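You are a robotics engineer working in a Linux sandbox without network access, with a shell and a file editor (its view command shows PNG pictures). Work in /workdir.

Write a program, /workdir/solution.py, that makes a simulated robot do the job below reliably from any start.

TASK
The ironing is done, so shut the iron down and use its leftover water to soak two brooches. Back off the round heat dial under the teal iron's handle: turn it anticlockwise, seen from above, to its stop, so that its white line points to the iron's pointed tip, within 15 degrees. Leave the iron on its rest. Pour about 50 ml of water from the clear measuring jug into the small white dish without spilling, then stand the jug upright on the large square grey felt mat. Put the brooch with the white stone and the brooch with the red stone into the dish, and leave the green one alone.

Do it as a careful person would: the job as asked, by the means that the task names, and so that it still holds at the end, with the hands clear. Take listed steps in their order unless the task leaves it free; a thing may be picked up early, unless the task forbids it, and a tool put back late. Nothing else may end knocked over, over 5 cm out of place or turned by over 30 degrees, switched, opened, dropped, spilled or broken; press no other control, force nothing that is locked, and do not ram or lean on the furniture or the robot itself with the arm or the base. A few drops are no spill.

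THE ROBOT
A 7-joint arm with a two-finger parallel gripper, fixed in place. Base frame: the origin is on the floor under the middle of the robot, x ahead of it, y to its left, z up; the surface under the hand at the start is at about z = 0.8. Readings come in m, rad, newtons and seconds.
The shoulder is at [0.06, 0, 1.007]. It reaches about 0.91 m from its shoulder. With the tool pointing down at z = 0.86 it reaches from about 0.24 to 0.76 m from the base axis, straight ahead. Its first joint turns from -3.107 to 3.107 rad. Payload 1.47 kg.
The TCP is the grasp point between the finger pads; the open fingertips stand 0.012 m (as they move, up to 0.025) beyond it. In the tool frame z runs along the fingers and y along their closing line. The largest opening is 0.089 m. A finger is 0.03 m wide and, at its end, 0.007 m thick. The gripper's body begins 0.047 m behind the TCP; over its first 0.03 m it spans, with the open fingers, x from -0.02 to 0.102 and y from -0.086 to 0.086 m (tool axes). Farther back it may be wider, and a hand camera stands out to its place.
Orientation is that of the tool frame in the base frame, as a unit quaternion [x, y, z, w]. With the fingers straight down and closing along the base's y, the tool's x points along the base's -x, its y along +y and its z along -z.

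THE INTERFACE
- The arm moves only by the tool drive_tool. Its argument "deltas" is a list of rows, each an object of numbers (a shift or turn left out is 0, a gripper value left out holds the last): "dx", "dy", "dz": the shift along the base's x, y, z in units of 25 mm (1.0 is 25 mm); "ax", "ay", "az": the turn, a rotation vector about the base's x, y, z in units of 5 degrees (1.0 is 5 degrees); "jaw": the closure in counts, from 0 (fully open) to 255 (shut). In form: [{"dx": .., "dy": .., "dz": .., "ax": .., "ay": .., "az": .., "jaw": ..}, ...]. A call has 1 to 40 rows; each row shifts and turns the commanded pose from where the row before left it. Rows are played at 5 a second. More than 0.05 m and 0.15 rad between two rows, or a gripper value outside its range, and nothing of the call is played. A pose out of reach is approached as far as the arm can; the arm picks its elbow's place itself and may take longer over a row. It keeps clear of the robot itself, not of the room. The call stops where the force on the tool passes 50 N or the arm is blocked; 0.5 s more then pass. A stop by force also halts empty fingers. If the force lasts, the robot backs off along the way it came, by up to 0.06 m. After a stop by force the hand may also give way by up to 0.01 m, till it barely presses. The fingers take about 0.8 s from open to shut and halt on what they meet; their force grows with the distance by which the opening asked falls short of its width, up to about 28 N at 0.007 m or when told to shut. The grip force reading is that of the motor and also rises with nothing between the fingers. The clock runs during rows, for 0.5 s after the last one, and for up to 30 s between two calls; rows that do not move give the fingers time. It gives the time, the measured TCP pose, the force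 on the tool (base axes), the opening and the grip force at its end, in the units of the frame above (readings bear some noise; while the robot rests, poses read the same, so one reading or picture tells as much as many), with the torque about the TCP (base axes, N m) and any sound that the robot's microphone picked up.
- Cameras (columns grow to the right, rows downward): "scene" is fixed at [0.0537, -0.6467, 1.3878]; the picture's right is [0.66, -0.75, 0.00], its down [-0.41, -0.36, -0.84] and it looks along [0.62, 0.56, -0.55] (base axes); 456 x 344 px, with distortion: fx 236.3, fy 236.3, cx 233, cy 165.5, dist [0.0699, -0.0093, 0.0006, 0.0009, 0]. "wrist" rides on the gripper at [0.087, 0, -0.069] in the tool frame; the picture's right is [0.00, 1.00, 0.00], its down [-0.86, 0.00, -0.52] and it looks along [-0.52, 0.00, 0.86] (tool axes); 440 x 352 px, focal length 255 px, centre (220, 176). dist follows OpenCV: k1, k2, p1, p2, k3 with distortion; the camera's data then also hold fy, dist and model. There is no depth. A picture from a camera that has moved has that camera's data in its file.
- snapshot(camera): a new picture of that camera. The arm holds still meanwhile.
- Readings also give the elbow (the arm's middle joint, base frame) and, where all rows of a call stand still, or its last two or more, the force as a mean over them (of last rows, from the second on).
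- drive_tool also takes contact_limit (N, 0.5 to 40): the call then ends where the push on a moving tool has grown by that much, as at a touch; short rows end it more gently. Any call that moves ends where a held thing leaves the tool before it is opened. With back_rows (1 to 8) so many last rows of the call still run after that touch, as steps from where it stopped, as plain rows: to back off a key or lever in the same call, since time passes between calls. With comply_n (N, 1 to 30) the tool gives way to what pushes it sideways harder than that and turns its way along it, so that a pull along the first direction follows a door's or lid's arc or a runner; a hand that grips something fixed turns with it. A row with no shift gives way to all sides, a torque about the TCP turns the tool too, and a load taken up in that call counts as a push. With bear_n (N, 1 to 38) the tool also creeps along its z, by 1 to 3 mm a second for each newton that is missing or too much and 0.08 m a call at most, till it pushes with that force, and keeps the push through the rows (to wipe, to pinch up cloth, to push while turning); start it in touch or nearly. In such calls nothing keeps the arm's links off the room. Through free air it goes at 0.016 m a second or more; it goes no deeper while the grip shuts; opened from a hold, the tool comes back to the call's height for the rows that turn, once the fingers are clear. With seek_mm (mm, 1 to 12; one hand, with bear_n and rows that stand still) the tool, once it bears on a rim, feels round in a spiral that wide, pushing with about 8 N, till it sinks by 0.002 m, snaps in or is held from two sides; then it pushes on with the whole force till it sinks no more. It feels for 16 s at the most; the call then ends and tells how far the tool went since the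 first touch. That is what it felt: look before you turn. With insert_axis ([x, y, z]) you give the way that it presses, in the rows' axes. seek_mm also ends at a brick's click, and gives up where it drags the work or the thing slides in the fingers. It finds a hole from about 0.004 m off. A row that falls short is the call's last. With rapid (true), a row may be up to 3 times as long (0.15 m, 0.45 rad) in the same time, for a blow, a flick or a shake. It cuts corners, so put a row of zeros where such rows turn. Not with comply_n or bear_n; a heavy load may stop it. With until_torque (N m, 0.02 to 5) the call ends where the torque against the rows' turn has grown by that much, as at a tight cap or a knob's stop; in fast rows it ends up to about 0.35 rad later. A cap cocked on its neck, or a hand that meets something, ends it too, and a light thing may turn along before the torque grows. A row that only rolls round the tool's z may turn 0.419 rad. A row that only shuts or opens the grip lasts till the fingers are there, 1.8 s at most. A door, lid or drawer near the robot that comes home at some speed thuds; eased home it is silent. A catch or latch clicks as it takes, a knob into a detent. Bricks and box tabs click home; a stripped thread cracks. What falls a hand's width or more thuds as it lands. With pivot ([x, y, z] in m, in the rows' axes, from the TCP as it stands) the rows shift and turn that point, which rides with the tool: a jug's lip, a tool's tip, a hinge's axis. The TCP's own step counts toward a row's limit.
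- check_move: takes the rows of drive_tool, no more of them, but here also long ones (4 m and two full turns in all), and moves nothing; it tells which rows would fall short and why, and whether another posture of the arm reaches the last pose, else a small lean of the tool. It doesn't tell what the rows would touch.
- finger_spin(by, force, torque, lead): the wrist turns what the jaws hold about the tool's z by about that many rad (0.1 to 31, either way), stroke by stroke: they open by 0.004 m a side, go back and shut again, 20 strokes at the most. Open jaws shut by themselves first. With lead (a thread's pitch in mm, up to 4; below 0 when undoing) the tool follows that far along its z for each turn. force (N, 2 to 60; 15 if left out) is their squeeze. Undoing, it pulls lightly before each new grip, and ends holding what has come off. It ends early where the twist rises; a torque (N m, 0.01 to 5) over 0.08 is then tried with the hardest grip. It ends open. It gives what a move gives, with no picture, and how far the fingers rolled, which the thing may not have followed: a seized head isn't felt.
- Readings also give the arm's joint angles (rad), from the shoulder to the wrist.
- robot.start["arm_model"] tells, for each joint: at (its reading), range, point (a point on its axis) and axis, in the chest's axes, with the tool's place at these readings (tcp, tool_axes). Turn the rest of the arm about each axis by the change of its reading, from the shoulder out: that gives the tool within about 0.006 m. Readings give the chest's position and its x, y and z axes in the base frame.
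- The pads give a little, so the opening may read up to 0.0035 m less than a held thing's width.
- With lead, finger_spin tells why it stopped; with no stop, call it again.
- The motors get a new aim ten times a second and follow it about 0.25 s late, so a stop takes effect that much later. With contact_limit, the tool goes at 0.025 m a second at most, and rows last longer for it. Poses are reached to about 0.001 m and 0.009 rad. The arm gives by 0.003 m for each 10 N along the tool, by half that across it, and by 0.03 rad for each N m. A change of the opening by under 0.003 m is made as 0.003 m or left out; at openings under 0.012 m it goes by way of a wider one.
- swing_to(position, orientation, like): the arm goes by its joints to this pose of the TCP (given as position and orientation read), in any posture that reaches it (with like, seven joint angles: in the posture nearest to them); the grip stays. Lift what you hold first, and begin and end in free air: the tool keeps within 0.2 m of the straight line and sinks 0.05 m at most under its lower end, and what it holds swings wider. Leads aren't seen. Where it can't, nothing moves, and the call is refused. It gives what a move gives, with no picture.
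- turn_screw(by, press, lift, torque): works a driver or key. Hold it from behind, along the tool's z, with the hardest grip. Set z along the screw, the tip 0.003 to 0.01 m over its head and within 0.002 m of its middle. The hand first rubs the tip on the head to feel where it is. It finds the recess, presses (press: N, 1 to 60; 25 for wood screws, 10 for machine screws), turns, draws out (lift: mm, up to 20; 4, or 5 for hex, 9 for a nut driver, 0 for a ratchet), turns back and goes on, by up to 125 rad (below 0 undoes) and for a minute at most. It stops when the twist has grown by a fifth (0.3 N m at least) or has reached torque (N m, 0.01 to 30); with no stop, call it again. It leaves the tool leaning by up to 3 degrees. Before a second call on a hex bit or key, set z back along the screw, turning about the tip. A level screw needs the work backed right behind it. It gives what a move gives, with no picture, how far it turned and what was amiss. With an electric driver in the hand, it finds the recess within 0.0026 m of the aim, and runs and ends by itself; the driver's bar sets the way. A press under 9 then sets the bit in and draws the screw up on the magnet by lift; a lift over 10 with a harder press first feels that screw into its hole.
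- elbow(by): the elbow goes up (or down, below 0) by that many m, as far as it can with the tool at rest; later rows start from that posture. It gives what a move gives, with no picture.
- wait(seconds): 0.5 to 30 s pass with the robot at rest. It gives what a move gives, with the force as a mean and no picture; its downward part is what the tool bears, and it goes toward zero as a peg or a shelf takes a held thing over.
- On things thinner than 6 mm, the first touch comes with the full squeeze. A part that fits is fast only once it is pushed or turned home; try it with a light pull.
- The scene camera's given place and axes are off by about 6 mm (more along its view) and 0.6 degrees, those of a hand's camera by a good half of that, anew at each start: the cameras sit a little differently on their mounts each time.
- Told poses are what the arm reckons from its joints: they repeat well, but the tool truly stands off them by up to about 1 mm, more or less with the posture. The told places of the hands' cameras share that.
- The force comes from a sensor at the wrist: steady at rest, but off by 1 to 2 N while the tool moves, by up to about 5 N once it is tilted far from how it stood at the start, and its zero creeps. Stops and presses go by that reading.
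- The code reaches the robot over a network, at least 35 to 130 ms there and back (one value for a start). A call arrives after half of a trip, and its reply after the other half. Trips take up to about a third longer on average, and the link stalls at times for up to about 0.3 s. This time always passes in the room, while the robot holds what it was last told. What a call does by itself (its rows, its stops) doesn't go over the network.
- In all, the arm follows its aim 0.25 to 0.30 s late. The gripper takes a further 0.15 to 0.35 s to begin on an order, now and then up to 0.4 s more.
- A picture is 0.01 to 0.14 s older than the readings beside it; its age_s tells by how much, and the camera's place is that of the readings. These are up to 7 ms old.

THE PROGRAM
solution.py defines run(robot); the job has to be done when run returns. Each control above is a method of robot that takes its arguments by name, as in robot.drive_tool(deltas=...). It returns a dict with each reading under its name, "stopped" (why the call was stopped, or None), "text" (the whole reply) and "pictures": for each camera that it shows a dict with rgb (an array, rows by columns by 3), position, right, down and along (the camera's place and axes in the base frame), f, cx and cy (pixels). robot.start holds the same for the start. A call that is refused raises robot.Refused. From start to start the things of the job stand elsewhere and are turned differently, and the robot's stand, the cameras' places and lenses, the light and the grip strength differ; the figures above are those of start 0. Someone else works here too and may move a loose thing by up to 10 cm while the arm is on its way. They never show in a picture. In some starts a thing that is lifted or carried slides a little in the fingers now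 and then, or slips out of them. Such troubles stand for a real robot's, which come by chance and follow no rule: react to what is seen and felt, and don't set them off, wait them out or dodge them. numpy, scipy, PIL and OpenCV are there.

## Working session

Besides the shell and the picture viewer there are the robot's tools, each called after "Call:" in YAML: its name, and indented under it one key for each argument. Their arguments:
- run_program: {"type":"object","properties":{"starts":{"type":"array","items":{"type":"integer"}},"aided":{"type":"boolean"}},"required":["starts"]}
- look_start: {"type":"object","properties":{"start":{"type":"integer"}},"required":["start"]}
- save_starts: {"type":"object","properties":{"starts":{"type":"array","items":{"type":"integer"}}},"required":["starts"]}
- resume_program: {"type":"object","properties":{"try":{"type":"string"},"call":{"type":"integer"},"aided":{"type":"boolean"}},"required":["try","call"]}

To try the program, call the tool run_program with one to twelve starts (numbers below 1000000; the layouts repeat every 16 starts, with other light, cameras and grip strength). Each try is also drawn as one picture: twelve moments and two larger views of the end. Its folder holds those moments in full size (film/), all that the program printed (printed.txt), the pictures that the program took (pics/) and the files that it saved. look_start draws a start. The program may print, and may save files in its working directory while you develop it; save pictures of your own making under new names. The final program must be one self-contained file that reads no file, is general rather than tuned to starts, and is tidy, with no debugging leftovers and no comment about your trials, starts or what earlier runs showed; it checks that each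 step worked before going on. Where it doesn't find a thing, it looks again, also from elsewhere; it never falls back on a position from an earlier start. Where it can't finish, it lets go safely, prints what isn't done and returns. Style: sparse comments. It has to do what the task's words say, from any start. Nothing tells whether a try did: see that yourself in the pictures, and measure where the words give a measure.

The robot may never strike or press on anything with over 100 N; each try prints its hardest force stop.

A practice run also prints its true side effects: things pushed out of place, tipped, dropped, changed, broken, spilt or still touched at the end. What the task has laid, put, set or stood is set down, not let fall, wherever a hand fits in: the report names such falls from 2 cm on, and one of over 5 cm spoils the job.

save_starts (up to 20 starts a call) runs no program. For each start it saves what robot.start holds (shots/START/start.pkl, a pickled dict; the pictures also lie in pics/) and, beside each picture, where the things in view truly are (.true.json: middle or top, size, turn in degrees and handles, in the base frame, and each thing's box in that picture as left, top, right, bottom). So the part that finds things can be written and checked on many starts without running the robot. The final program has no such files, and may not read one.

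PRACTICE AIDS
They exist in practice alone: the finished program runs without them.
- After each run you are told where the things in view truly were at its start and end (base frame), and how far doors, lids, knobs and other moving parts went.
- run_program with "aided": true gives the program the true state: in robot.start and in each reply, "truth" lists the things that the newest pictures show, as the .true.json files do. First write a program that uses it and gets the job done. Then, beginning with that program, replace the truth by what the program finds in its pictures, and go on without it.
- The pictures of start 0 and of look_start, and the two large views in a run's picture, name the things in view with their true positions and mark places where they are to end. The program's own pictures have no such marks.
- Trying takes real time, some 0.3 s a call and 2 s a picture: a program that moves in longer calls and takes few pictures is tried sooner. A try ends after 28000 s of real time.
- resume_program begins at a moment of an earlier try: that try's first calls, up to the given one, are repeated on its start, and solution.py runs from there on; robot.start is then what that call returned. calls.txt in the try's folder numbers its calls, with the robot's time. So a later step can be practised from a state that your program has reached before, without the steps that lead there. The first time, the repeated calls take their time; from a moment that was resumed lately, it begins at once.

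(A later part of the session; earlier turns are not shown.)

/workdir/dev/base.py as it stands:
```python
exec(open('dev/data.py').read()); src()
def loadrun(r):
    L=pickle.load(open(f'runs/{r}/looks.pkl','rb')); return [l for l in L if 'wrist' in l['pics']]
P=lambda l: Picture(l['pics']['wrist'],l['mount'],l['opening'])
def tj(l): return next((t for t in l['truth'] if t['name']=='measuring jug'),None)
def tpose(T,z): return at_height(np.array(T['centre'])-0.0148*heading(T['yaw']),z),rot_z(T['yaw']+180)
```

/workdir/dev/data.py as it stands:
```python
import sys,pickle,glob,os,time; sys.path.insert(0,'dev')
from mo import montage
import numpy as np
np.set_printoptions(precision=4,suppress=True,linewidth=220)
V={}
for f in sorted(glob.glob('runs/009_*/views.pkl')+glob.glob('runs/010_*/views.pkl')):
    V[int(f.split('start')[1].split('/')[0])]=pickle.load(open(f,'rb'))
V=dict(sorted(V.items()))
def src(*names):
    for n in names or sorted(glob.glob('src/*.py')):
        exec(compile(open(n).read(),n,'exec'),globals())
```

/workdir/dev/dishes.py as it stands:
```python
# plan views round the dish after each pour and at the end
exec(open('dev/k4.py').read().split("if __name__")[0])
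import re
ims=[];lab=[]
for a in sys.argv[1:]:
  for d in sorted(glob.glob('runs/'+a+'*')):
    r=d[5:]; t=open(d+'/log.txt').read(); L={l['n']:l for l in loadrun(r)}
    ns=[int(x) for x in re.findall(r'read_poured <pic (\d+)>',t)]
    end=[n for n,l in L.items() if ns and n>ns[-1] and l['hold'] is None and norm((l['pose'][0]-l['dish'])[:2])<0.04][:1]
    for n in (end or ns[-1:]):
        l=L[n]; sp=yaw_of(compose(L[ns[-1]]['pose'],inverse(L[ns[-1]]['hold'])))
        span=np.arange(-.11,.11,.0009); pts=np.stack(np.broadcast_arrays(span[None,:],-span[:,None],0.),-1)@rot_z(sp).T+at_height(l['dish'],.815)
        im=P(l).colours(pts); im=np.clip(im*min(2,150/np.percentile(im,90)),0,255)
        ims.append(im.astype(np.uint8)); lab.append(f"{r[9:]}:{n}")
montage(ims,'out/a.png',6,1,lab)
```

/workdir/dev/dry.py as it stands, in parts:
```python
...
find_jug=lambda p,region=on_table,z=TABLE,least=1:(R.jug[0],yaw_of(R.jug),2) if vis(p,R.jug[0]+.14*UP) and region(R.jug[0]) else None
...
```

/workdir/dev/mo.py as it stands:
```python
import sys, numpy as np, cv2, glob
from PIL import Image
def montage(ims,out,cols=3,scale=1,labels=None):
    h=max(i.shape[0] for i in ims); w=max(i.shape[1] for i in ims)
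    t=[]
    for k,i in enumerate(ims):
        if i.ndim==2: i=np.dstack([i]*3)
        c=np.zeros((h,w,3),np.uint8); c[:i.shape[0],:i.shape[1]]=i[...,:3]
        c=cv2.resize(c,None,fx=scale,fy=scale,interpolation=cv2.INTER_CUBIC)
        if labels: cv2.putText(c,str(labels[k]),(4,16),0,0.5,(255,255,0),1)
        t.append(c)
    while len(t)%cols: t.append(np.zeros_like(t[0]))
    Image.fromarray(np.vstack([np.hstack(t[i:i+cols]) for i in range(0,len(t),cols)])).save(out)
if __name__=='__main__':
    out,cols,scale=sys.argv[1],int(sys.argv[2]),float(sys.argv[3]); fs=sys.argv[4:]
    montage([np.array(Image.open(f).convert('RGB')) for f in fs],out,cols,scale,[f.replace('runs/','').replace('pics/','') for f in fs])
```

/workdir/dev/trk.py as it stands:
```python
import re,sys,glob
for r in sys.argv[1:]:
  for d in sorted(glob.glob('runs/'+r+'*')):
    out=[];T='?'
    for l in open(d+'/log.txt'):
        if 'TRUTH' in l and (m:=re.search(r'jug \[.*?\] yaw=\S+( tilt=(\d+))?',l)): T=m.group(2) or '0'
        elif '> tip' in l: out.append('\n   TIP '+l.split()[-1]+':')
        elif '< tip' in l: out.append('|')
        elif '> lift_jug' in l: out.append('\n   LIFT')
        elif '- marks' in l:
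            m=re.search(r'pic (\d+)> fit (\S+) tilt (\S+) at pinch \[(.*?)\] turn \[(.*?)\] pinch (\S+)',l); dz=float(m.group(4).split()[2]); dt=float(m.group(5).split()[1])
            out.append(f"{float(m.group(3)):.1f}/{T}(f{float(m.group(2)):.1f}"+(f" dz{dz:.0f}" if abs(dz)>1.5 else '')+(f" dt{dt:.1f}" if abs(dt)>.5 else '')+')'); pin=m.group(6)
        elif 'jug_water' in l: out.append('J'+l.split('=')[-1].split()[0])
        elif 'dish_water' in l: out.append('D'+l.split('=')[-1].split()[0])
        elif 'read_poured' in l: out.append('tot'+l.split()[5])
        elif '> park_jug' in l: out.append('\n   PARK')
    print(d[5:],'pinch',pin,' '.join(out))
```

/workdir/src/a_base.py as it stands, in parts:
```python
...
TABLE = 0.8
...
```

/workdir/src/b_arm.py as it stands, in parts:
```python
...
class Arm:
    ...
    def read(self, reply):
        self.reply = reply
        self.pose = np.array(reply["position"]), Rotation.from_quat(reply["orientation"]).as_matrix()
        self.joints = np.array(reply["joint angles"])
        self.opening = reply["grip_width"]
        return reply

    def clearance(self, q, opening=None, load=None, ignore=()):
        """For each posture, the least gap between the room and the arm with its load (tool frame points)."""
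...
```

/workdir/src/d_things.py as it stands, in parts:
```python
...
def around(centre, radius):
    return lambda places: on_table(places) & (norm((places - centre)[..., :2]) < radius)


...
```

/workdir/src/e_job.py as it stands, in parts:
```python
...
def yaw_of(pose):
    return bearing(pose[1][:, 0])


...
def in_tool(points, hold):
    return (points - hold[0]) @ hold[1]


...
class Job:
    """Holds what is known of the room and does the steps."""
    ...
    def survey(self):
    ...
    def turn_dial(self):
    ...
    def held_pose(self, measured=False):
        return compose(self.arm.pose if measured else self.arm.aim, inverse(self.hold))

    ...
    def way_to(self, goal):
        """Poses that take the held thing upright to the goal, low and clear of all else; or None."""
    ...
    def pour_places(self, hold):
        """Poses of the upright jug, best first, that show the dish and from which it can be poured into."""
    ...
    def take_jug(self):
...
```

View /workdir/out/a.png

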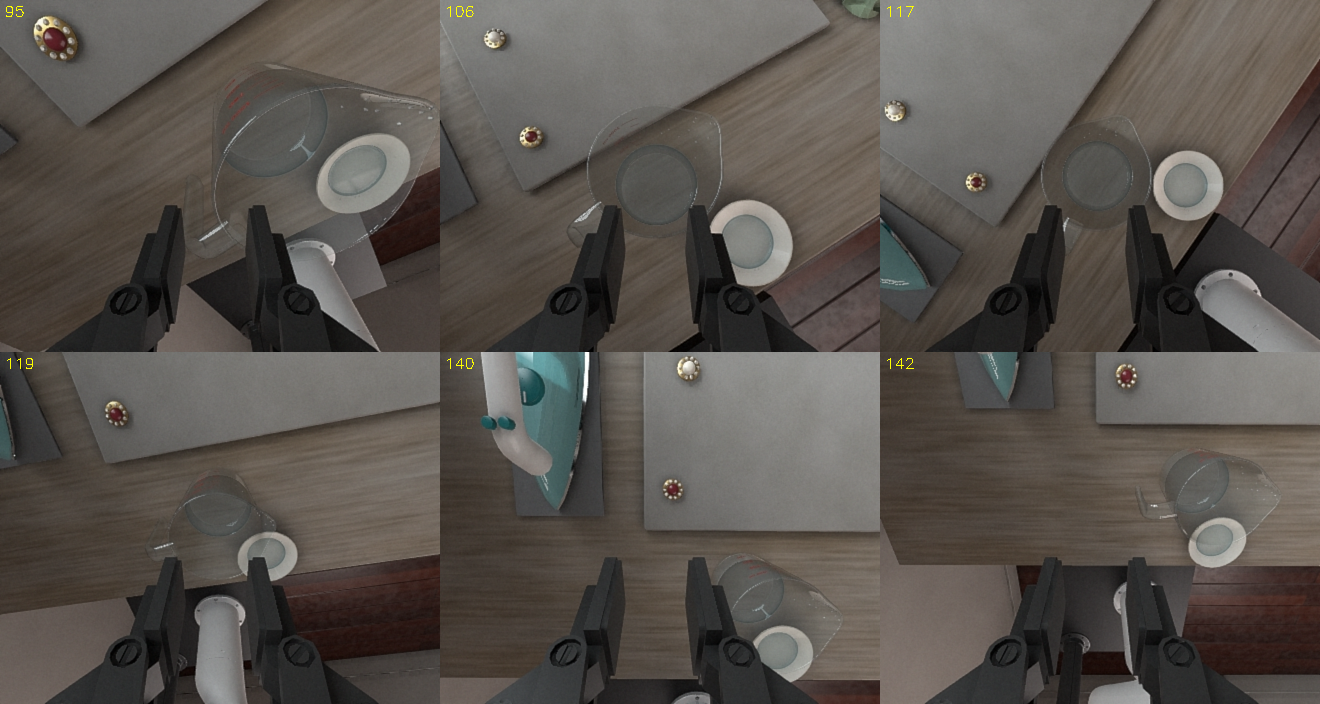

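```bash
cd /workdir; cat > dev/x1.py <<'EOF'
exec(open('dev/base.py').read())
L=loadrun('018_start48')
for l in L:
    if l['n']>=95:
        p=P(l); g=np.array([0.3903,-0.06,0.8])
        print(l['n'],find_jug(p,around(g,0.14),TABLE,0.0),find_jug(p,on_table,TABLE,0.0))
EOF
python3 dev/x1.py; grep -h "find_jug" runs/01[678]*/log.txt | grep " fn " | sed 's/.*, \([0-9.]*\)) \[.*/\1/' | sort -n | uniq -c | head -30; cat dev/dry.py; sed -n 1,80p dev/fake.py
```

```text
95 (array([ 0.3925, -0.0596,  0.8   ]), np.float64(276.59463830329844), 0.9191758552297302) (array([ 0.3925, -0.0596,  0.8   ]), np.float64(276.59463830329844), 0.9191758552297302)
106 (array([ 0.393 , -0.0577,  0.8   ]), np.float64(278.46817809407133), 0.9179293747043832) (array([ 0.393 , -0.0577,  0.8   ]), np.float64(278.46817809407133), 0.9179293747043832)
117 (array([ 0.3929, -0.0588,  0.8   ]), np.float64(279.33379620952337), 0.9119833126171233) (array([ 0.3929, -0.0588,  0.8   ]), np.float64(279.33379620952337), 0.9119833126171233)
119 (array([ 0.3935, -0.0575,  0.8   ]), np.float64(277.63502985646517), 0.6623960359034414) (array([ 0.3935, -0.0575,  0.8   ]), np.float64(277.63502985646517), 0.6623960359034414)
130 (array([0.412 , 0.0139, 0.8   ]), np.float64(1.4863172032416612), 0.3395437087860872) (array([0.6959, 0.3945, 0.8   ]), np.float64(50.58539759210964), 0.5178464281911223)
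132 None (array([0.6082, 0.2879, 0.8   ]), np.float64(190.70235829199913), 0.475377944783112)
134 None (array([0.7846, 0.4042, 0.8   ]), np.float64(129.50437500685186), 0.5446569290560364)
136 (array([ 0.3933, -0.0575,  0.8   ]), np.float64(278.3459612399671), 0.8475242634154793) (array([ 0.3933, -0.0575,  0.8   ]), np.float64(278.3459612399671), 0.8475242634154793)
138 (array([ 0.5276, -0.0859,  0.8   ]), np.float64(267.30651981540535), 0.05957071342186659) (array([0.6459, 0.1746, 0.8   ]), np.float64(216.2240213666403), 0.6770154685392142)
140 (array([0.3861, 0.0643, 0.8   ]), np.float64(140.1235134684502), 0.43448021701183154) (array([0.6189, 0.1886, 0.8   ]), np.float64(50.05992509384584), 0.5716578931028464)
142 (array([ 0.3923, -0.0563,  0.8   ]), np.float64(277.6250413809815), 0.6748820040468176) (array([ 0.3923, -0.0563,  0.8   ]), np.float64(277.6250413809815), 0.6748820040468176)
144 (array([ 0.4355, -0.1589,  0.8   ]), np.float64(128.46670574093324), 0.31914701879489743) (array([ 0.5619, -0.2783,  0.8   ]), np.float64(225.96653178275972), 0.5868571333429577)
      1 0.6571
      1 0.7781
      1 1.018
      1 1.033
      1 1.041
      1 1.211
      1 1.259
      1 1.266
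      1 1.43
      1 1.445
      1 1.474
      1 1.48
      1 1.494
      1 1.5
      1 1.528
      1 1.53
      1 1.571
      1 1.572
      1 1.584
      1 1.592
      1 1.596
      1 1.627
      1 1.643
      1 1.661
      1 1.671
      1 1.68
      1 1.692
      1 1.698
      1 1.716
      1 1.728
# kinematic dry run with stubbed vision
exec(open('dev/data.py').read()); src()
import json,traceback
class Refused(Exception): pass
class Dry:
    Refused=Refused
    def __init__(s,n,ml=330,events=()):
        s.start=pickle.load(open(f'shots/{n}/start.pkl','rb')); s.k=Kinematics(s.start); s.q=np.array(s.start['joint angles'])
        s.pose=s.k.forward(s.q[None]); s.pose=(s.pose[0][0],s.pose[1][0]); s.w=.0888; s.calls=0; s.rows=0; s.events=list(events)
        T=[t for c in('wrist','scene') for t in json.load(open(f'shots/{n}/pics/000_{c}.true.json'))['things']]
        T={**{t['name']:t for t in T},**(V[n]['truth'] if n in V else {})}
        j=T['measuring jug']; s.jug=(at_height(np.array(j['centre'])-0.0148*heading(j['yaw']),.8),rot_z(j['yaw']+180))
        s.dish=at_height(T['trinket dish']['centre'],DISH_TOP); s.dial=at_height(T['iron heat dial']['centre'],DIAL_TOP); s.mat=at_height(T['pressing mat']['top'],MAT_TOP)
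        s.b={c:s.mat+o for c,o in (('white',[-.03,.2,0]),('red',[-.2,.22,0]),('green',[.03,-.06,0]))}
        s.ml,s.inDish,s.mark,s.held=ml,0,10.,None; s.maxh=0
    def reply(s,stopped=None):
        s.calls+=1; w=(s.ml+180)*.00981 if s.held=='jug' and s.jug[0][2]>s.ground(s.jug[0])+.0005 else 0
        return {'position':s.pose[0],'orientation':Rotation.from_matrix(s.pose[1]).as_quat(),'joint angles':s.q,'grip_width':s.w,'stopped':stopped,'mean force':[0,0,-w]}
    def ground(s,p): return MAT_TOP if np.abs(p-s.mat)[:2].max()<MAT_HALF else TABLE
    def check_move(s,deltas): return {'text':''}
    def wait(s,seconds): return s.reply()
    def swing_to(s,position,orientation,like):
        assert s.held is None; s.q=np.array(like); s.pose=(np.array(position),Rotation.from_quat(orientation).as_matrix()); return s.reply()
    def snapshot(s,camera):
        d=dict(s.start['pictures']['wrist'],position=s.pose[0]+s.pose[1]@CAMERA_AT); d.update(zip(('right','down','along'),(s.pose[1]@CAMERA_AXES).T)); return {'pictures':{'wrist':d}}
    def drive_tool(s,deltas,contact_limit=None,until_torque=None):
        assert 1<=len(deltas)<=40
        for r in deltas:
            s.rows+=1; d=np.array([r['dx'],r['dy'],r['dz']])*.025; a=np.radians(np.array([r['ax'],r['ay'],r['az']])*5)
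            assert norm(d)<=.05 and norm(a)<=.15,(norm(d),norm(a))
            s.pose=(s.pose[0]+d,turn(a)@s.pose[1]); q,miss=s.k.converge(s.q[None],s.pose[0],s.pose[1],5); s.q=q[0]
            if miss[0]>2e-3: print('   MISS',miss,s.pose[0],s.q,s.pose[1][:,2])
            tip=s.pose[0]+s.pose[1][:,2]*fingertip(s.w)
            if 'jaw' in r:
                w=FULL_OPENING*(1-r['jaw']/255)
                if s.held and w>s.w+.002: s.held=None
                if s.held is None:
                    s.w=w
                    if norm(tip-s.dial)<.015 and w<.04: s.held,s.w='dial',.0396
                    l=(s.pose[0]-s.jug[0])
                    if w<.005 and abs(norm(l[:2])-.058)<.012 and l[2]<.16 and l[2]>.1: s.held,s.w,s.rel='jug',.006,compose(inverse(s.pose),s.jug)
                    for c,p in s.b.items():
                        if w<.03 and norm(tip-p)<.012: s.held,s.w,s.rel=c,.031,compose(inverse(s.pose),(p,np.eye(3)))
            if s.held=='dial':
                s.mark+=np.degrees(a[2])
                if s.mark>180: s.mark=180; return s.reply('torque')
            elif s.held=='jug':
                s.jug=compose(s.pose,s.rel); t=tilt_of(s.jug)
                if t<3: s.maxh=max(s.maxh,s.jug[0][2]-TABLE)
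                while tilt_that_keeps(s.ml)<t: s.ml-=1; s.inDish+=1
                if t<3 and s.jug[0][2]<=s.ground(s.jug[0]) and d[2]<0 and contact_limit: return s.reply('touch')
            elif s.held: s.b[s.held]=compose(s.pose,s.rel)[0]; s.maxh=max(s.maxh,s.b[s.held][2]-TABLE)
            elif contact_limit and d[2]<0:
                low=min((s.pose[0]+s.pose[1]@[x,0,fingertip(s.w)])[2] for x in(-.015,.015))
                if low<(IRON_DECK if norm((tip-s.dial)[:2])<.04 else s.ground(tip)): return s.reply('touch')
            if s.events and s.held==s.events[0][0]:
                s.events[0][1]-=1
                if s.events[0][1]<0 and (s.held!='jug' or tilt_of(s.jug)<3):
                    e=s.events.pop(0); print('   event',e)
                    if e[2]=='slide': s.rel=compose(s.rel,(-0.012*UP,np.eye(3))); continue
                    if s.held=='jug': s.jug=(at_height(s.jug[0],s.ground(s.jug[0])),s.jug[1])
                    else: s.b[s.held]=at_height(s.b[s.held],s.ground(s.b[s.held]))
                    s.held,s.w=None,0; return s.reply('left')
        return s.reply()
def vis(p,x): return bool(p.seen(np.array([x]))[0])
calibrate=lambda p:(np.zeros(6),2)
find_dish=lambda p,region=on_table:(R.dish,2) if vis(p,R.dish) and region(R.dish) else None
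find_mat=lambda p:(R.mat,0,2)
find_iron=lambda p:(at_height(R.dial-[.149,0,0],.818),180,1)
find_bottle=lambda p:(at_height(R.dial+[.155,.22,0],.8),100)
find_dial=lambda p,near:(R.dial,R.mark)
find_jug=lambda p,region=on_table,z=TABLE,least=1:(R.jug[0],yaw_of(R.jug),2) if vis(p,R.jug[0]+.14*UP) and region(R.jug[0]) else None
find_brooches=lambda p,on_mat=None,ground=MAT_TOP:[(c,at_height(x,ground),2) for c,x in R.b.items() if vis(p,x)]
pearl_rings=lambda p,g:find_brooches(p,None,g)
jug_water=lambda p,j:R.ml
dish_water=lambda p,d:R.inDish
learn_marks=lambda p,j:scale_marks()
def fit_marks(p,m,j,*a): return R.jug,2*float(p.seen(R.jug[0]+m[0]@R.jug[1].T).mean())
_l=Job.lift_jug
def l2(self,p):
    r=_l(self,p); h=self.hold
    if r: print('   hold',round(bearing(h[0])),'lean',round(np.degrees(np.arccos(-h[1][2,2]))),'cam az',round(bearing(h[0]+h[1]@CAMERA_AT)),'marks seen',round(fit_marks(p,self.marks,0)[1]/2,2))
    return r
Job.lift_jug=l2
_t=Job.tip
def t2(self,t):
    if not self.tipped: print('   spout',round(yaw_of(self.held_pose())),'look',self.held_pose()[0],'foot',pouring(self.dish,yaw_of(self.held_pose()),0)[0])
    return _t(self,t)
Job.tip=t2
if __name__=='__main__':
  ev=eval(sys.argv[2]) if len(sys.argv)>2 else []
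  for n in eval(sys.argv[1]):
    R=Dry(n,events=[list(e) for e in ev]); t=time.time(); print('start',n)
    try: run(R)
    except Exception: traceback.print_exc()
    print('   mark',R.mark,'dish',R.inDish,'jug',R.jug[0]-R.mat,'b',[round(float(norm((x-R.dish)[:2])),3) for x in R.b.values()],'maxh',round(R.maxh,3),'calls',R.calls,'rows',R.rows,f'{time.time()-t:.0f}s')
# dry run of solution.py's travel logic without the simulator
import pickle,json,sys,time
exec(open('solution.py').read())
class Fake:
    def __init__(s,n):
        s.start=pickle.load(open(f'shots/{n}/start.pkl','rb')); s.n=0
        s.T=sum([json.load(open(f'shots/{n}/pics/000_{c}.true.json'))['things'] for c in('wrist','scene')],[])
    def swing_to(s,position,orientation,like):
        s.n+=1
        return {'position':position,'orientation':orientation,'joint angles':like,'grip_width':0.0888,'stopped':None}
    def snapshot(s,camera): return {'pictures':s.start['pictures'],'truth':s.T}
import os
for n in range(16):
    f=Fake(n); t=time.time(); run(f); print(n,f.n,round(time.time()-t,2))
os.remove('views.pkl')
```

```bash
cd /workdir; cat dev/data.py; cat dev/plan.py | head -40; sed -n 1,30p runs/018_start59/log.txt | cut -c1-260
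```

```text
import sys,pickle,glob,os,time; sys.path.insert(0,'dev')
from mo import montage
import numpy as np
np.set_printoptions(precision=4,suppress=True,linewidth=220)
V={}
for f in sorted(glob.glob('runs/009_*/views.pkl')+glob.glob('runs/010_*/views.pkl')):
    V[int(f.split('start')[1].split('/')[0])]=pickle.load(open(f,'rb'))
V=dict(sorted(V.items()))
def src(*names):
    for n in names or sorted(glob.glob('src/*.py')):
        exec(compile(open(n).read(),n,'exec'),globals())
PLAN=[(0.004,[[52,54,55,55.5,56,56.3,56.3]+[56.3]*30+[54,50]])]
  0     0 > survey
  1     4  - travel ([0.4289 0.1    1.1728], R(x>0,z[ 0.09  0.   -1.  ])) = True [0.0s]
  2     4    TRUTH: dial [0.665 0.24  0.885] now=170.0; jug [0.55  0.431 0.872] yaw=74.0 tilt=0; dish [0.348 0.158 0.812] yaw=23.0 tilt=0; brooch [0.687 0.07  0.817] yaw=-90.0 tilt=0; brooch [0.517 0.09  0.817] yaw=-90.0 tilt=0
  3     6  - travel ([ 0.5214 -0.12    1.176 ], R(x>0,z[ 0.52  0.   -0.86])) = True [0.0s]
  4     6    TRUTH: brooch [ 0.747 -0.19   0.817] yaw=-90.0 tilt=0
  5     8  - travel ([0.5014 0.31   1.176 ], R(x>0,z[ 0.52  0.   -0.86])) = True [0.0s]
  6     8  - calibrate (<pic 2>, <pic 4>, <pic 6>) = ([ 0.002  -0.0022 -0.0069  0.0005  0.0008  0.0015], 2.274) [0.3s]
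  6     8  - find_dish <pic 2> = ([0.348  0.1589 0.824 ], 2.854) [0.1s]
  6     8  - find_mat <pic 2> = None [0.5s]
  6     8  - find_iron <pic 2> = None [0.0s]
  6     8  - find_jug <pic 2> = None [1.0s]
  6     8  - find_dish <pic 4> = None [0.1s]
  6     8  - find_mat <pic 4> = ([ 0.717  -0.1292  0.812 ], -0.1297, 1.315) [0.6s]
  6     8  - find_iron <pic 4> = ([0.5177 0.247  0.818 ], 176.5, 0.5554) [0.0s]
  6     8  - find_jug <pic 4> = None [1.3s]
  6     8  - find_dish <pic 6> = ([0.3462 0.1585 0.824 ], 1.625) [0.1s]
  6     8  - find_mat <pic 6> = None [0.6s]
  6     8  - find_iron <pic 6> = ([0.516  0.2363 0.818 ], 179.7, 0.733) [0.0s]
  6     8  - find_jug <pic 6> = ([0.5461 0.4171 0.8   ], 253.1, 2.141) [1.1s]
  6     8  - find_brooches <pic 2> fn = ((red, [0.5176 0.0898 0.812 ], 2.656)) [0.1s]
  6     8  - find_brooches <pic 4> fn = ((green, [ 0.748  -0.1904  0.812 ], 3.599), (red, [0.5182 0.0898 0.812 ], 3.241), (white, [0.688  0.0697 0.812 ], 3.034)) [0.2s]
  6     8  - find_brooches <pic 6> fn = ((red, [0.5152 0.0903 0.812 ], 2.915), (white, [0.6849 0.0693 0.812 ], 2.634)) [0.1s]
  6     8 < survey = None [6.2s]
  6     8 > turn_dial
  6     8  > see_dial
  7    15   - travel ([0.5974 0.2359 1.146 ], R(x>-0,z[ 0.52 -0.   -0.86])) = True [0.0s]
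  8    15   - find_iron <pic 8> = ([0.5177 0.2389 0.818 ], -179.6, 0.8897) [0.0s]
 10    21   - travel ([0.6675 0.1339 0.9274], R(x>90,z[-0.01  0.99 -0.15])) = True [0.0s]
 11    21   - find_dial <pic 11> [0.6667 0.24   0.889 ] = ([0.6647 0.2391 0.889 ], 11) [0.1s]
 11    21  < see_dial = ([0.6647 0.2391 0.889 ], 11, -269.6) [0.1s]
```

```bash
cd /workdir; cat > dev/replay.py <<'EOF'
# replay recorded replies into the current source; stops at a hook
exec(open('dev/data.py').read()); src()
class Refused(Exception): pass
class Stop(Exception): pass
class Replay:
    Refused=Refused
    def __init__(s,run): s.start,s.r=pickle.load(open(f'runs/{run}/replies.pkl','rb')); s.i=0
    def __getattr__(s,name):
        def call(**k):
            if s.i>=len(s.r): raise Stop('end')
            n,kk,r=s.r[s.i]
            if n!=name: raise Stop(f'diverged at {s.i}: {name} vs {n}')
            s.i+=1
            if r is None: raise Refused('refused')
            return r
        return call
EOF
cat > dev/x2.py <<'EOF'
exec(open('dev/replay.py').read())
R=Replay('018_start59'); job=Job(R); job.survey(); job.turn_dial(); job.take_jug()
arm=job.arm; print(R.i,arm.joints,arm.model.limits.T)
load=in_tool(job.load,job.hold)
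print('clear',arm.clearance(arm.joints[None],load=load))
for name in arm.room: print(name, arm.clearance(arm.joints[None],load=load,ignore=tuple(n for n in arm.room if n!=name)))
goal=next(job.pour_places(job.hold)); print(goal[0],yaw_of(goal),yaw_of(job.held_pose()))
_re=arm.rehearse
def re(paths,start=None,**b):
    g,t=_re(paths,start,**b)
    if len(paths)==1:
        c=arm.clearance(t[0],**b); i=c.argmin()
        who=min(arm.room,key=lambda name:arm.clearance(t[0][i:i+1],load=load,ignore=tuple(n for n in arm.room if n!=name))[0])
        print(round(g[0],4),len(paths[0]),t.shape[1],'min',round(c.min(),4),i,who,t[0,-1])
    return g,t
arm.rehearse=re
job.way_to(goal)
EOF
python3 dev/x2.py 2>&1 | head -90
```

```text
62 [ 0.778  0.677  0.059  1.141 -0.087  1.335 -2.88 ] [[-2.9043 -1.8746 -2.9043  0.0976 -2.9043 -1.5081 -2.9043]
 [ 2.9043  1.9095  2.9043  3.0091  2.9043  2.9567  2.9043]]
clear [0.0148]
table [0.0216]
column [0.2035]
wall [0.0148]
mat [0.2349]
bottle [0.1539]
dish [0.2212]
iron rest [0.0638]
iron nose [0.0921]
iron body [0.0732]
iron handle [0.1071]
brooch red [0.2658]
brooch green [0.5766]
brooch white [0.3125]
[0.3326 0.2655 0.842 ] 29.999999999999996 -105.6032116184714
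-1 28 5 min 0.0082 1 wall [ 0.7746  0.6111  0.0845  1.2035 -0.1236  1.343  -2.9043]
0.0005 44 44 min 0.0005 21 iron nose [ 0.8431 -0.505  -0.1781  2.5278 -0.0446  1.0565  0.8915]
-1 38 17 min 0.0082 1 wall [ 0.9443 -0.2319  0.0999  2.2958 -0.0561  1.0857 -2.9043]
0.0082 54 54 min 0.0082 1 wall [ 0.4663 -0.5027  0.1592  2.5258  0.1459  1.0654  0.7267]
-1 35 14 min 0.0082 1 wall [ 0.8827  0.0586  0.1435  1.984  -0.0903  1.1102 -2.9043]
0.0082 51 51 min 0.0082 1 wall [ 0.6689 -0.4966 -0.0221  2.5278  0.0441  1.0565  0.8148]
-1 40 19 min 0.0082 1 wall [ 1.0352 -0.2365  0.1446  2.2982 -0.0435  1.0883 -2.9043]
0.0082 55 55 min 0.0082 1 wall [ 0.484  -0.5015  0.1434  2.526   0.137   1.0642  0.7344]
-1 38 17 min -0.008 13 wall [ 0.9852  0.0515  0.1898  1.9917 -0.0909  1.1142 -2.9043]
-0.0081 53 53 min -0.0081 16 wall [ 0.6872 -0.4969 -0.0385  2.5279  0.0349  1.0562  0.8228]
-1 38 15 min 0.0082 1 wall [ 0.8143 -0.2071  0.0738  2.272  -0.0639  1.0905 -2.9043]
0.0082 53 53 min 0.0082 1 wall [ 0.4394 -0.5048  0.1831  2.5253  0.1595  1.0673  0.7149]
-1 34 12 min 0.0082 1 wall [ 0.7736  0.0785  0.0915  1.9602 -0.0891  1.1123 -2.9043]
0.0082 49 49 min 0.0082 1 wall [ 0.6405 -0.4964  0.0034  2.5277  0.0584  1.0572  0.8025]
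-1 39 10 min 0.0001 9 iron nose [ 0.7247  0.2689  0.0504  1.7121 -0.0923  1.1761 -2.9043]
-1 55 11 min 0.0082 1 wall [ 0.734   0.3117  0.05    1.6527 -0.0936  1.1934 -2.9043]
-1 36 7 min 0.0082 1 wall [ 0.7467  0.5107  0.0505  1.3597 -0.1001  1.2881 -2.9043]
-1 52 8 min 0.0082 1 wall [ 0.7473  0.5122  0.0503  1.3573 -0.1001  1.289  -2.9043]
-1 43 9 min 0.0082 1 wall [ 0.7292  0.3965  0.0518  1.5313 -0.0973  1.2298 -2.9043]
-1 59 10 min 0.0082 1 wall [ 0.7343  0.413   0.0512  1.507  -0.0975  1.2379 -2.9043]
-1 38 16 min 0.0082 1 wall [ 0.8861 -0.2655  0.0833  2.3272 -0.0562  1.0934 -2.9043]
0.0082 54 54 min 0.0082 1 wall [ 0.3536 -0.5138  0.2592  2.5236  0.2035  1.0747  0.6767]
-1 35 14 min 0.0082 1 wall [ 0.844  -0.0758  0.0753  2.1398 -0.0764  1.0797 -2.9043]
0.0082 51 51 min 0.0082 1 wall [ 0.4446 -0.5044  0.1785  2.5254  0.1569  1.0669  0.7171]
-1 40 18 min 0.0082 1 wall [ 0.9756 -0.3175  0.1025  2.3733 -0.0446  1.0985 -2.9043]
0.0082 55 55 min 0.0082 1 wall [ 0.3745 -0.5113  0.2407  2.5241  0.1927  1.0727  0.6861]
-1 39 17 min -0.0077 13 wall [ 0.9382 -0.101   0.119   2.1651 -0.0686  1.0852 -2.9043]
-0.0077 53 53 min -0.0077 15 wall [ 0.4712 -0.5024  0.1548  2.5258  0.1434  1.0651  0.7288]
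-1 38 15 min 0.0082 1 wall [ 0.8045 -0.2471  0.0364  2.3116 -0.0716  1.0881 -2.9043]
0.0082 53 53 min 0.0082 1 wall [ 0.3281 -0.5171  0.2816  2.523   0.2167  1.0773  0.6653]
-1 34 12 min 0.0082 1 wall [ 0.7459  0.0087  0.0609  2.0444 -0.0828  1.0931 -2.9043]
-0.005 49 49 min -0.005 20 iron nose [ 0.4113 -0.5074  0.2081  2.5248  0.1738  1.0695  0.7025]
-1 39 10 min 0.0001 9 iron nose [ 0.7247  0.2689  0.0504  1.7121 -0.0923  1.1761 -2.9043]
-1 55 11 min 0.0082 1 wall [ 0.734   0.3117  0.05    1.6527 -0.0936  1.1934 -2.9043]
-1 36 7 min 0.0082 1 wall [ 0.7467  0.5107  0.0505  1.3597 -0.1001  1.2881 -2.9043]
-1 52 8 min 0.0082 1 wall [ 0.7473  0.5122  0.0503  1.3573 -0.1001  1.289  -2.9043]
-1 30 6 min 0.0084 3 wall [ 0.7855  0.637   0.0725  1.09   -0.1158  1.4313 -2.9043]
0.0081 46 46 min 0.0081 5 wall [ 0.8262 -0.5036 -0.163   2.5279 -0.0359  1.0562  0.884 ]
-1 40 18 min 0.0083 3 wall [ 0.925  -0.2313  0.1185  2.2213 -0.0486  1.1642 -2.9043]
0.0083 56 56 min 0.0083 3 wall [ 0.4468 -0.5042  0.1765  2.5255  0.1558  1.0668  0.7181]
-1 37 15 min 0.0082 3 wall [ 0.8928  0.0707  0.1358  1.8964 -0.0875  1.1908 -2.9043]
0.0082 53 53 min 0.0082 3 wall [ 0.6521 -0.4964 -0.0071  2.5277  0.0525  1.0569  0.8075]
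-1 42 20 min 0.0083 3 wall [ 1.0143 -0.2335  0.1684  2.2211 -0.0353  1.167  -2.9043]
0.0082 57 57 min 0.0082 3 wall [ 0.4645 -0.5029  0.1608  2.5257  0.1468  1.0655  0.7259]
-1 40 19 min -0.0068 14 wall [ 0.9829 -0.0005  0.1843  1.9813 -0.0789  1.1692 -2.9043]
-0.0084 55 55 min -0.0084 17 wall [ 0.6721 -0.4966 -0.0249  2.5279  0.0425  1.0564  0.8162]
-1 40 17 min 0.0085 3 wall [ 0.8399 -0.2463  0.0529  2.2379 -0.0651  1.1591 -2.9043]
0.0084 55 55 min 0.0084 3 wall [ 0.4175 -0.5068  0.2025  2.5249  0.1707  1.069   0.7052]
-1 36 13 min 0.0085 3 wall [ 0.7809  0.0871  0.0825  1.8765 -0.0853  1.1917 -2.9043]
0.0084 51 51 min 0.0084 3 wall [ 0.6214 -0.4965  0.0205  2.5276  0.068   1.0577  0.7942]
-1 41 11 min 0.0086 3 wall [ 0.7329  0.2982  0.0524  1.5998 -0.0914  1.2597 -2.9043]
-1 57 12 min 0.0084 3 wall [ 0.7406  0.3344  0.0518  1.549  -0.0925  1.2748 -2.9043]
-1 38 8 min 0.0086 3 wall [ 0.7571  0.5375  0.0515  1.2469 -0.0996  1.3745 -2.9043]
-1 54 9 min 0.0085 3 wall [ 0.7561  0.5339  0.0515  1.2524 -0.0995  1.3725 -2.9043]
-1 45 10 min 0.0085 3 wall [ 0.7389  0.4221  0.0531  1.4221 -0.0965  1.3138 -2.9043]
-1 61 11 min 0.0084 3 wall [ 0.7421  0.4336  0.0528  1.405  -0.0967  1.3196 -2.9043]
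-1 40 18 min 0.0083 3 wall [ 0.916  -0.3335  0.0243  2.3174 -0.0705  1.165  -2.9043]
0.0083 56 56 min 0.0083 3 wall [ 0.332  -0.5166  0.2782  2.5231  0.2147  1.0769  0.667 ]
-1 37 15 min 0.0082 3 wall [ 0.8517 -0.037   0.0954  2.0224 -0.0751  1.1655 -2.9043]
0.0082 53 53 min 0.0082 3 wall [ 0.4227 -0.5063  0.1979  2.525   0.168   1.0686  0.7075]
-1 42 20 min 0.0083 3 wall [ 1.0117 -0.3905  0.0316  2.3654 -0.0659  1.1735 -2.9043]
0.0082 57 57 min 0.0082 3 wall [ 0.3529 -0.5139  0.2598  2.5236  0.2038  1.0748  0.6764]
-1 41 18 min -0.0065 14 wall [ 0.947  -0.059   0.1409  2.0449 -0.0687  1.1708 -2.9043]
-0.0067 55 55 min -0.0067 17 wall [ 0.4513 -0.5039  0.1726  2.5255  0.1535  1.0664  0.7201]
-1 40 17 min 0.0085 3 wall [ 0.8326 -0.3107 -0.0152  2.2981 -0.0847  1.1588 -2.9043]
0.0084 55 55 min 0.0084 3 wall [ 0.3047 -0.5204  0.3021  2.5225  0.2289  1.0799  0.6547]
-1 36 13 min 0.0085 3 wall [ 0.7599  0.0415  0.0673  1.9318 -0.0814  1.1791 -2.9043]
0.0084 51 51 min 0.0084 3 wall [ 0.3875 -0.5099  0.2292  2.5244  0.186   1.0715  0.6919]
-1 41 11 min 0.0086 3 wall [ 0.7329  0.2982  0.0524  1.5998 -0.0914  1.2597 -2.9043]
-1 57 12 min 0.0084 3 wall [ 0.7406  0.3344  0.0518  1.549  -0.0925  1.2748 -2.9043]
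-1 38 8 min 0.0086 3 wall [ 0.7571  0.5375  0.0515  1.2469 -0.0996  1.3745 -2.9043]
-1 54 9 min 0.0085 3 wall [ 0.7561  0.5339  0.0515  1.2524 -0.0995  1.3725 -2.9043]
-1 36 8 min 0.0082 5 wall [ 0.7984  0.7035  0.0639  0.8503 -0.1126  1.6048 -2.9043]
```

```bash
cd /workdir; python3 dev/trk.py 018 2>&1 | cut -c1-250; grep -h -E "< tip|^.{10} *water |dish_water|jug_water" runs/018_start49/log.txt runs/018_start58/log.txt runs/018_start57/log.txt | cut -c1-140; python3 dev/dishes.py 018
```

```text
018_start48 pinch 140 J345.6 -0.0/0(f1.1) -0.0/0(f2.0) 
   LIFT 0.9/2(f2.4 dt0.9) J325.7 0.0/0(f2.9) 
   TIP 58.28: 52.0/52(f2.9) 57.0/57(f2.9) 58.1/58(f2.8) 58.0/58(f2.9) 58.0/58(f2.8) | 0.3/1(f2.8) D16.18 J327.4 tot82> 0.1/0(f2.8) -0.0/0(f1.6)
018_start49 pinch 143 J385.9 -0.0/0(f2.2) -0.0/0(f2.7) 
   LIFT 1.5/2(f3.3 dz-3 dt1.5) J423.2 0.0/0(f3.1) 
   TIP 54.76: 48.6/49(f2.9) 53.3/53(f3.0) 54.5/54(f3.0) 54.5/54(f3.0) 55.0/55(f3.0) 55.0/55(f3.0) 55.0/55(f3.0) | 0.1/0(f3.0) D11.99 J164.5 tot82> 
   TIP 56.37: 50.2/50(f3.0) 55.0/55(f3.0) 56.0/56(f3.0) 56.5/56(f3.0) 56.4/56(f3.0) 56.4/56(f3.0) | 0.2/0(f3.1) D30.87 J423.2 tot97> 
   TIP 56.91: 50.7/51(f3.0) 55.5/56(f3.0) 56.5/57(f3.0) 57.2/57(f3.0) 57.2/57(f3.0) 57.2/57(f3.0) | 0.7/1(f3.0 dz-6 dt0.8) D49.45 J317.4 tot112> 
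   PARK 1.1/2(f3.0 dz-3 dt0.9) -0.0/0(f1.5)
018_start50 pinch 141 J279.7 0.0/0(f1.5) -0.0/0(f2.5) 
   LIFT 0.8/1(f2.5 dt0.8) J281.3 -0.1/0(f1.9) 
   TIP 61.46: 54.5/54(f1.4 dt-0.7) 59.8/60(f1.4) 61.3/61(f1.4) 61.2/61(f1.4) 61.2/61(f1.4) | -0.1/0(f1.8) D22.08 J261.8 tot79> 
   TIP 62.38: 56.3/56(f1.4) 61.1/61(f1.4) 61.9/62(f1.4) 62.4/62(f1.4) 62.4/62(f1.4) 62.4/62(f1.4) | -0.1/0(f1.8) D45.25 J231.1 tot94> 
   PARK 0.1/0(f2.7) -0.0/0(f1.4)
018_start51 pinch -141 J352.3 0.0/0(f1.3) 0.0/0(f1.6) 
   LIFT 1.0/2(f1.2 dt0.9) J349 0.1/0(f1.3 dz-6) 
   TIP 57.97: 51.7/52(f1.7) 56.5/57(f1.6) 57.9/58(f1.6) 58.0/58(f1.6) 58.0/58(f1.7) | 0.1/58(f1.3) D34.45 J320.7 tot78> 
   TIP 58.46: 52.5/53(f1.6) 57.0/57(f1.7) 58.0/58(f1.7) 58.6/59(f1.6) 58.6/59(f1.7) 58.6/59(f1.7) | -0.1/0(f1.4) D51.38 J302.6 tot93> 
   PARK 0.2/1(f1.6) -0.0/0(f1.4)
018_start52 pinch 145 J317.4 0.0/0(f0.8) 0.0/0(f1.8) 
   LIFT 1.2/2(f2.2 dt1.0) J301 0.0/0(f2.2 dz-6) 
   TIP 59.64: 53.4/53(f2.0) 58.3/58(f2.0) 59.3/59(f2.0) 59.7/60(f2.0) 59.6/60(f2.0) 59.6/60(f1.9) | 0.0/0(f2.2) D39.47 J278.1 tot83> 
   TIP 59.86: 51.5/51(f1.7 dt-2.0) 58.5/58(f1.8) 59.4/59(f1.9) 59.6/59(f1.8) 59.7/60(f1.9) 59.7/60(f1.9) 59.6/60(f1.9) | -0.0/0(f2.2) D48.03 J253.7 tot100> 
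   PARK 0.0/0(f2.8) 0.0/0(f1.6)
018_start53 pinch 140 J360.7 -0.0/0(f0.9) -0.0/0(f1.7) 
   LIFT 1.1/1(f1.9 dt1.3) J329 -0.1/0(f1.9) 
   TIP 58.31: 52.0/52(f2.2) 56.9/57(f2.2) 58.4/58(f2.2) 58.4/58(f2.2) 58.4/58(f2.2) | -0.1/0(f1.9) D25.97 J305.9 tot78> 
   TIP 59.21: 52.9/53(f2.2) 57.9/58(f2.2) 58.9/59(f2.2) 59.0/59(f2.2) 59.0/59(f2.2) 59.0/59(f2.2) | 0.1/59(f1.8) D48.03 J279.7 tot93> 
   PARK 0.1/0(f2.1) -0.0/0(f1.1)
018_start54 pinch 142 J317.4 0.0/0(f0.7) -0.0/0(f1.2) 
   LIFT 0.4/1(f1.1 dt0.6) J312.5 0.2/0(f1.4) 
   TIP 59.74: 52.9/53(f1.1 dt-0.8) 59.0/58(f1.1 dt0.8) 59.3/59(f1.1) 59.5/59(f1.1) 59.3/59(f1.1) 59.2/59(f1.1) | 1.1/0(f1.3 dt0.9) D30.48 J274.8 tot83> 0.0/1(f1.6) -0.0/0(f0.9) J284.6 0.0/0(f1.4) 0.0/0(f2.3) 
   LIFT 1.1/2(f2.3 dt0.9) 0.2/0(f1.3) D30.48 J291.1 tot125> 
   TIP 59.62: 53.0/53(f1.1 dz-4 dt-0.6) 57.7/57(f1.1) 59.5/59(f1.2) 59.4/59(f1.1) 59.3/59(f1.2) | 0.1/0(f1.4) D35.68 J283 tot138> 
   TIP 59.76: 53.6/54(f1.1) 58.2/58(f1.2) 59.8/60(f1.2) 59.7/60(f1.1) 59.7/60(f1.2) | -0.2/0(f1.3) D45.25 J274.8 tot151> 
   PARK 0.1/0(f2.5) -0.0/0(f1.3)
018_start55 pinch -146 J347.3 0.0/0(f1.2) -0.0/0(f1.6) 
   LIFT 1.0/1(f1.5 dt0.8) J344 0.1/1(f1.6) 
   TIP 58.36: 52.0/52(f1.5) 56.8/57(f1.4) 58.5/59(f1.4) 58.6/59(f1.5) 58.6/59(f1.5) | -0.9/0(f1.1 dz3 dt-0.7) D35.68 J307.5 tot78> 
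   TIP 58.98: 53.7/54(f1.4 dz-2 dt0.9) 57.9/58(f1.5) 58.5/58(f1.5) 58.8/59(f1.5) 58.8/59(f1.5) 58.8/59(f1.5) | 0.6/0(f1.0 dt0.6) D48.98 J294.4 tot93> 
   PARK -0.4/1(f1.7 dz-6 dt-0.6) 0.0/0(f1.9)
018_start56 pinch 149 J279.7 0.0/0(f1.4) -0.0/0(f2.3) 
   LIFT 1.3/2(f2.6 dt1.0) J287.9 -0.1/0(f3.0) 
   TIP 61.13: 54.7/55(f3.2) 59.6/60(f3.2) 60.8/61(f3.1) 61.1/61(f3.2) 61.2/61(f3.2) 61.2/61(f3.2) | 0.3/1(f2.9) D32.44 J265 tot81> 
   TIP 61.78: 55.7/56(f3.2) 60.0/60(f3.2) 61.6/62(f3.2) 61.6/62(f3.1) 61.6/62(f3.2) | 0.2/0(f2.9) D44.79 J244 tot94> 
   PARK 0.0/0(f3.3) 0.0/0(f1.7)
018_start57 pinch 140 J342.3 0.0/0(f1.7) -0.0/0(f1.6) 
   LIFT 0.5/0(f1.2) J337.3 -0.2/1(f1.1) 
   TIP 58.44: 52.0/52(f1.6) 57.3/57(f1.6) 58.2/58(f1.6) 58.2/58(f1.6) 58.2/58(f1.6) | -0.0/0(f1.0) D24.53 J299.3 tot82> -0.2/0(f1.2) 0.0/0(f1.5) J322.4 0.0/0(f1.1) -0.0/0(f2.2) 
   LIFT 1.1/2(f2.4 dt1.1) -0.1/0(f2.1) D24.18 J325.7 tot113> 
   TIP 58.8: 52.9/53(f2.2) 57.0/57(f2.2) 58.6/58(f2.2) 58.6/58(f2.2) 58.6/58(f2.2) | 0.1/0(f2.1) D33.24 J320.7 tot126> 
   TIP 59.06: 53.0/53(f2.2) 57.5/53(f2.2) 59.1/59(f2.2) 59.1/59(f2.2) 59.1/59(f2.2) | 0.1/59(f2.1) D43.88 J305.9 tot139> 
   TIP 59.08: 52.7/52(f2.3) 57.6/57(f2.2) 59.0/59(f2.2) 59.0/59(f2.2) 59.0/59(f2.2) | 0.1/0(f2.1) D44.79 J309.2 tot152> 
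   PARK 0.1/0(f2.2) 0.0/0(f1.1)
018_start58 pinch -141 J390.9 -0.0/0(f1.0) 0.0/0(f1.2) 
   LIFT 1.1/2(f0.8 dz-2 dt1.1) J379.1 0.0/1(f1.0) 
   TIP 56.73: 50.7/51(f1.1) 55.1/55(f1.1) 56.6/56(f1.1) 56.7/56(f1.1) 56.7/56(f1.1) | -0.1/1(f1.1) D23.12 J365.7 tot80> 
   TIP 57.66: 51.8/52(f1.1) 56.3/56(f1.1) 57.6/57(f1.1) 57.6/57(f1.1) 57.5/57(f1.1) | -0.0/0(f0.9) D39.47 J345.6 tot95> 
   TIP 57.72: 51.7/52(f1.1) 56.2/56(f1.1) 57.7/58(f1.1) 57.7/58(f1.1) 57.8/58(f1.1) | 0.2/0(f0.9) D46.17 J347.3 tot110> 
   PARK 0.1/0(f1.5) 0.0/0(f1.7)
018_start59 pinch -130 J357.3 -0.0/0(f2.1) 0.0/0(f2.2) 
   LIFT 1.0/2(f1.9 dt0.8) J364
 51   112    - jug_water (<pic 49>, <pic 51>) ([0.577  0.5053 0.8   ], R(x>151,z[0. 0. 1.])) = 385.9 [0.0s]
 62   132    - jug_water (<pic 57>) ([0.577  0.5053 0.8   ], R(x>151,z[0. 0. 1.])) = 423.2 [0.0s]
 81   169   < tip = 55.01 [2.8s]
 82   169   - dish_water <pic 82> [0.2608 0.3217 0.824 ] = 11.99 [0.0s]
 82   169   - jug_water (<pic 82>) ([0.3044 0.4318 0.841 ], R(x>100,z[-0.  0.  1.])) = 164.5 [0.0s]
 82   169   water 423.2 trim -1.3 overlap 0.03998
 96   198   < tip = 56.36 [2.4s]
 97   198   - dish_water <pic 97> [0.2605 0.3218 0.824 ] = 30.87 [0.0s]
 97   198   - jug_water (<pic 97>) ([0.3049 0.4316 0.8408], R(x>100,z[-0.01  0.    1.  ])) = 423.2 [0.0s]
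 97   198   water 423.2 trim 0.3093 overlap 0.03936
111   226   < tip = 57.22 [2.2s]
112   226   - dish_water <pic 112> [0.2604 0.3216 0.824 ] = 49.45 [0.0s]
112   226   - jug_water (<pic 112>) ([0.3056 0.4312 0.8346], R(x>99,z[-0.02  0.01  1.  ])) = 317.4 [0.0s]
112   226   water 423.2 trim 0.8531 overlap 0.03344
 51   110    - jug_water (<pic 49>, <pic 51>) ([0.5706 0.4535 0.8   ], R(x>43,z[0. 0. 1.])) = 390.9 [0.0s]
 62   126    - jug_water (<pic 57>) ([0.5706 0.4535 0.8   ], R(x>43,z[0. 0. 1.])) = 379.1 [0.0s]
 79   165   < tip = 56.73 [2.1s]
 80   165   - dish_water <pic 80> [0.2617 0.2106 0.824 ] = 23.12 [0.0s]
 80   165   - jug_water (<pic 80>) ([0.243  0.4379 0.8425], R(x>81,z[-0.01 -0.    1.  ])) = 365.7 [0.0s]
 80   165   water 379.1 trim -1.3 overlap 0.0485
 94   196   < tip = 57.53 [1.9s]
 95   196   - dish_water <pic 95> [0.2615 0.2105 0.824 ] = 39.47 [0.0s]
 95   196   - jug_water (<pic 95>) ([0.2435 0.4387 0.8423], R(x>82,z[-0. -0.  1.])) = 345.6 [0.0s]
 95   196   water 379.1 trim -0.3676 overlap 0.04891
109   226   < tip = 57.76 [1.9s]
110   226   - dish_water <pic 110> [0.2617 0.2108 0.824 ] = 46.17 [0.0s]
110   226   - jug_water (<pic 110>) ([0.242  0.4389 0.8432], R(x>82,z[0.01 0.   1.  ])) = 347.3 [0.0s]
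110   226   water 379.1 trim -0.3026 overlap 0.04828
 52   110    - jug_water (<pic 50>, <pic 52>) ([0.6704 0.4845 0.8   ], R(x>-16,z[0. 0. 1.])) = 342.3 [0.0s]
 63   130    - jug_water (<pic 58>) ([0.6704 0.4845 0.8   ], R(x>-16,z[0. 0. 1.])) = 337.3 [0.0s]
 81   169   < tip = 58.19 [2.1s]
 82   169   - dish_water <pic 82> [0.2777 0.2961 0.824 ] = 24.53 [0.0s]
 82   169   - jug_water (<pic 82>) ([0.2553 0.4759 0.8415], R(x>89,z[ 0. -0.  1.])) = 299.3 [0.0s]
 82   169   water 342.3 trim -1.3 overlap 0.01
 99   198    - jug_water (<pic 97>, <pic 99>) ([0.332  0.4196 0.8   ], R(x>117,z[0. 0. 1.])) = 322.4 [0.0s]
113   220   - dish_water <pic 113> [0.2747 0.2966 0.824 ] = 24.18 [0.0s]
113   220   - jug_water (<pic 113>) ([0.3575 0.3763 0.8414], R(x>90,z[-0. -0.  1.])) = 325.7 [0.0s]
113   220   water 342.3 trim -0.94 overlap 0.04813
125   246   < tip = 58.56 [1.9s]
126   246   - dish_water <pic 126> [0.2747 0.2966 0.824 ] = 33.24 [0.0s]
126   246   - jug_water (<pic 126>) ([0.3572 0.376  0.84  ], R(x>90,z[0.01 0.   1.  ])) = 320.7 [0.0s]
126   246   water 342.3 trim -0.94 overlap 0.04764
138   271   < tip = 59.07 [1.8s]
139   271   - dish_water <pic 139> [0.2746 0.2968 0.824 ] = 43.88 [0.0s]
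139   271   - jug_water (<pic 139>) ([0.3567 0.3768 0.8409], R(x>90,z[0. 0. 1.])) = 305.9 [0.0s]
139   271   water 342.3 trim -0.6756 overlap 0.04813
151   297   < tip = 58.96 [1.6s]
152   297   - dish_water <pic 152> [0.2748 0.2965 0.824 ] = 44.79 [0.0s]
152   297   - jug_water (<pic 152>) ([0.3565 0.3775 0.8394], R(x>90,z[0.01 0.   1.  ])) = 309.2 [0.0s]
152   297   water 342.3 trim -0.6644 overlap 0.04815
```

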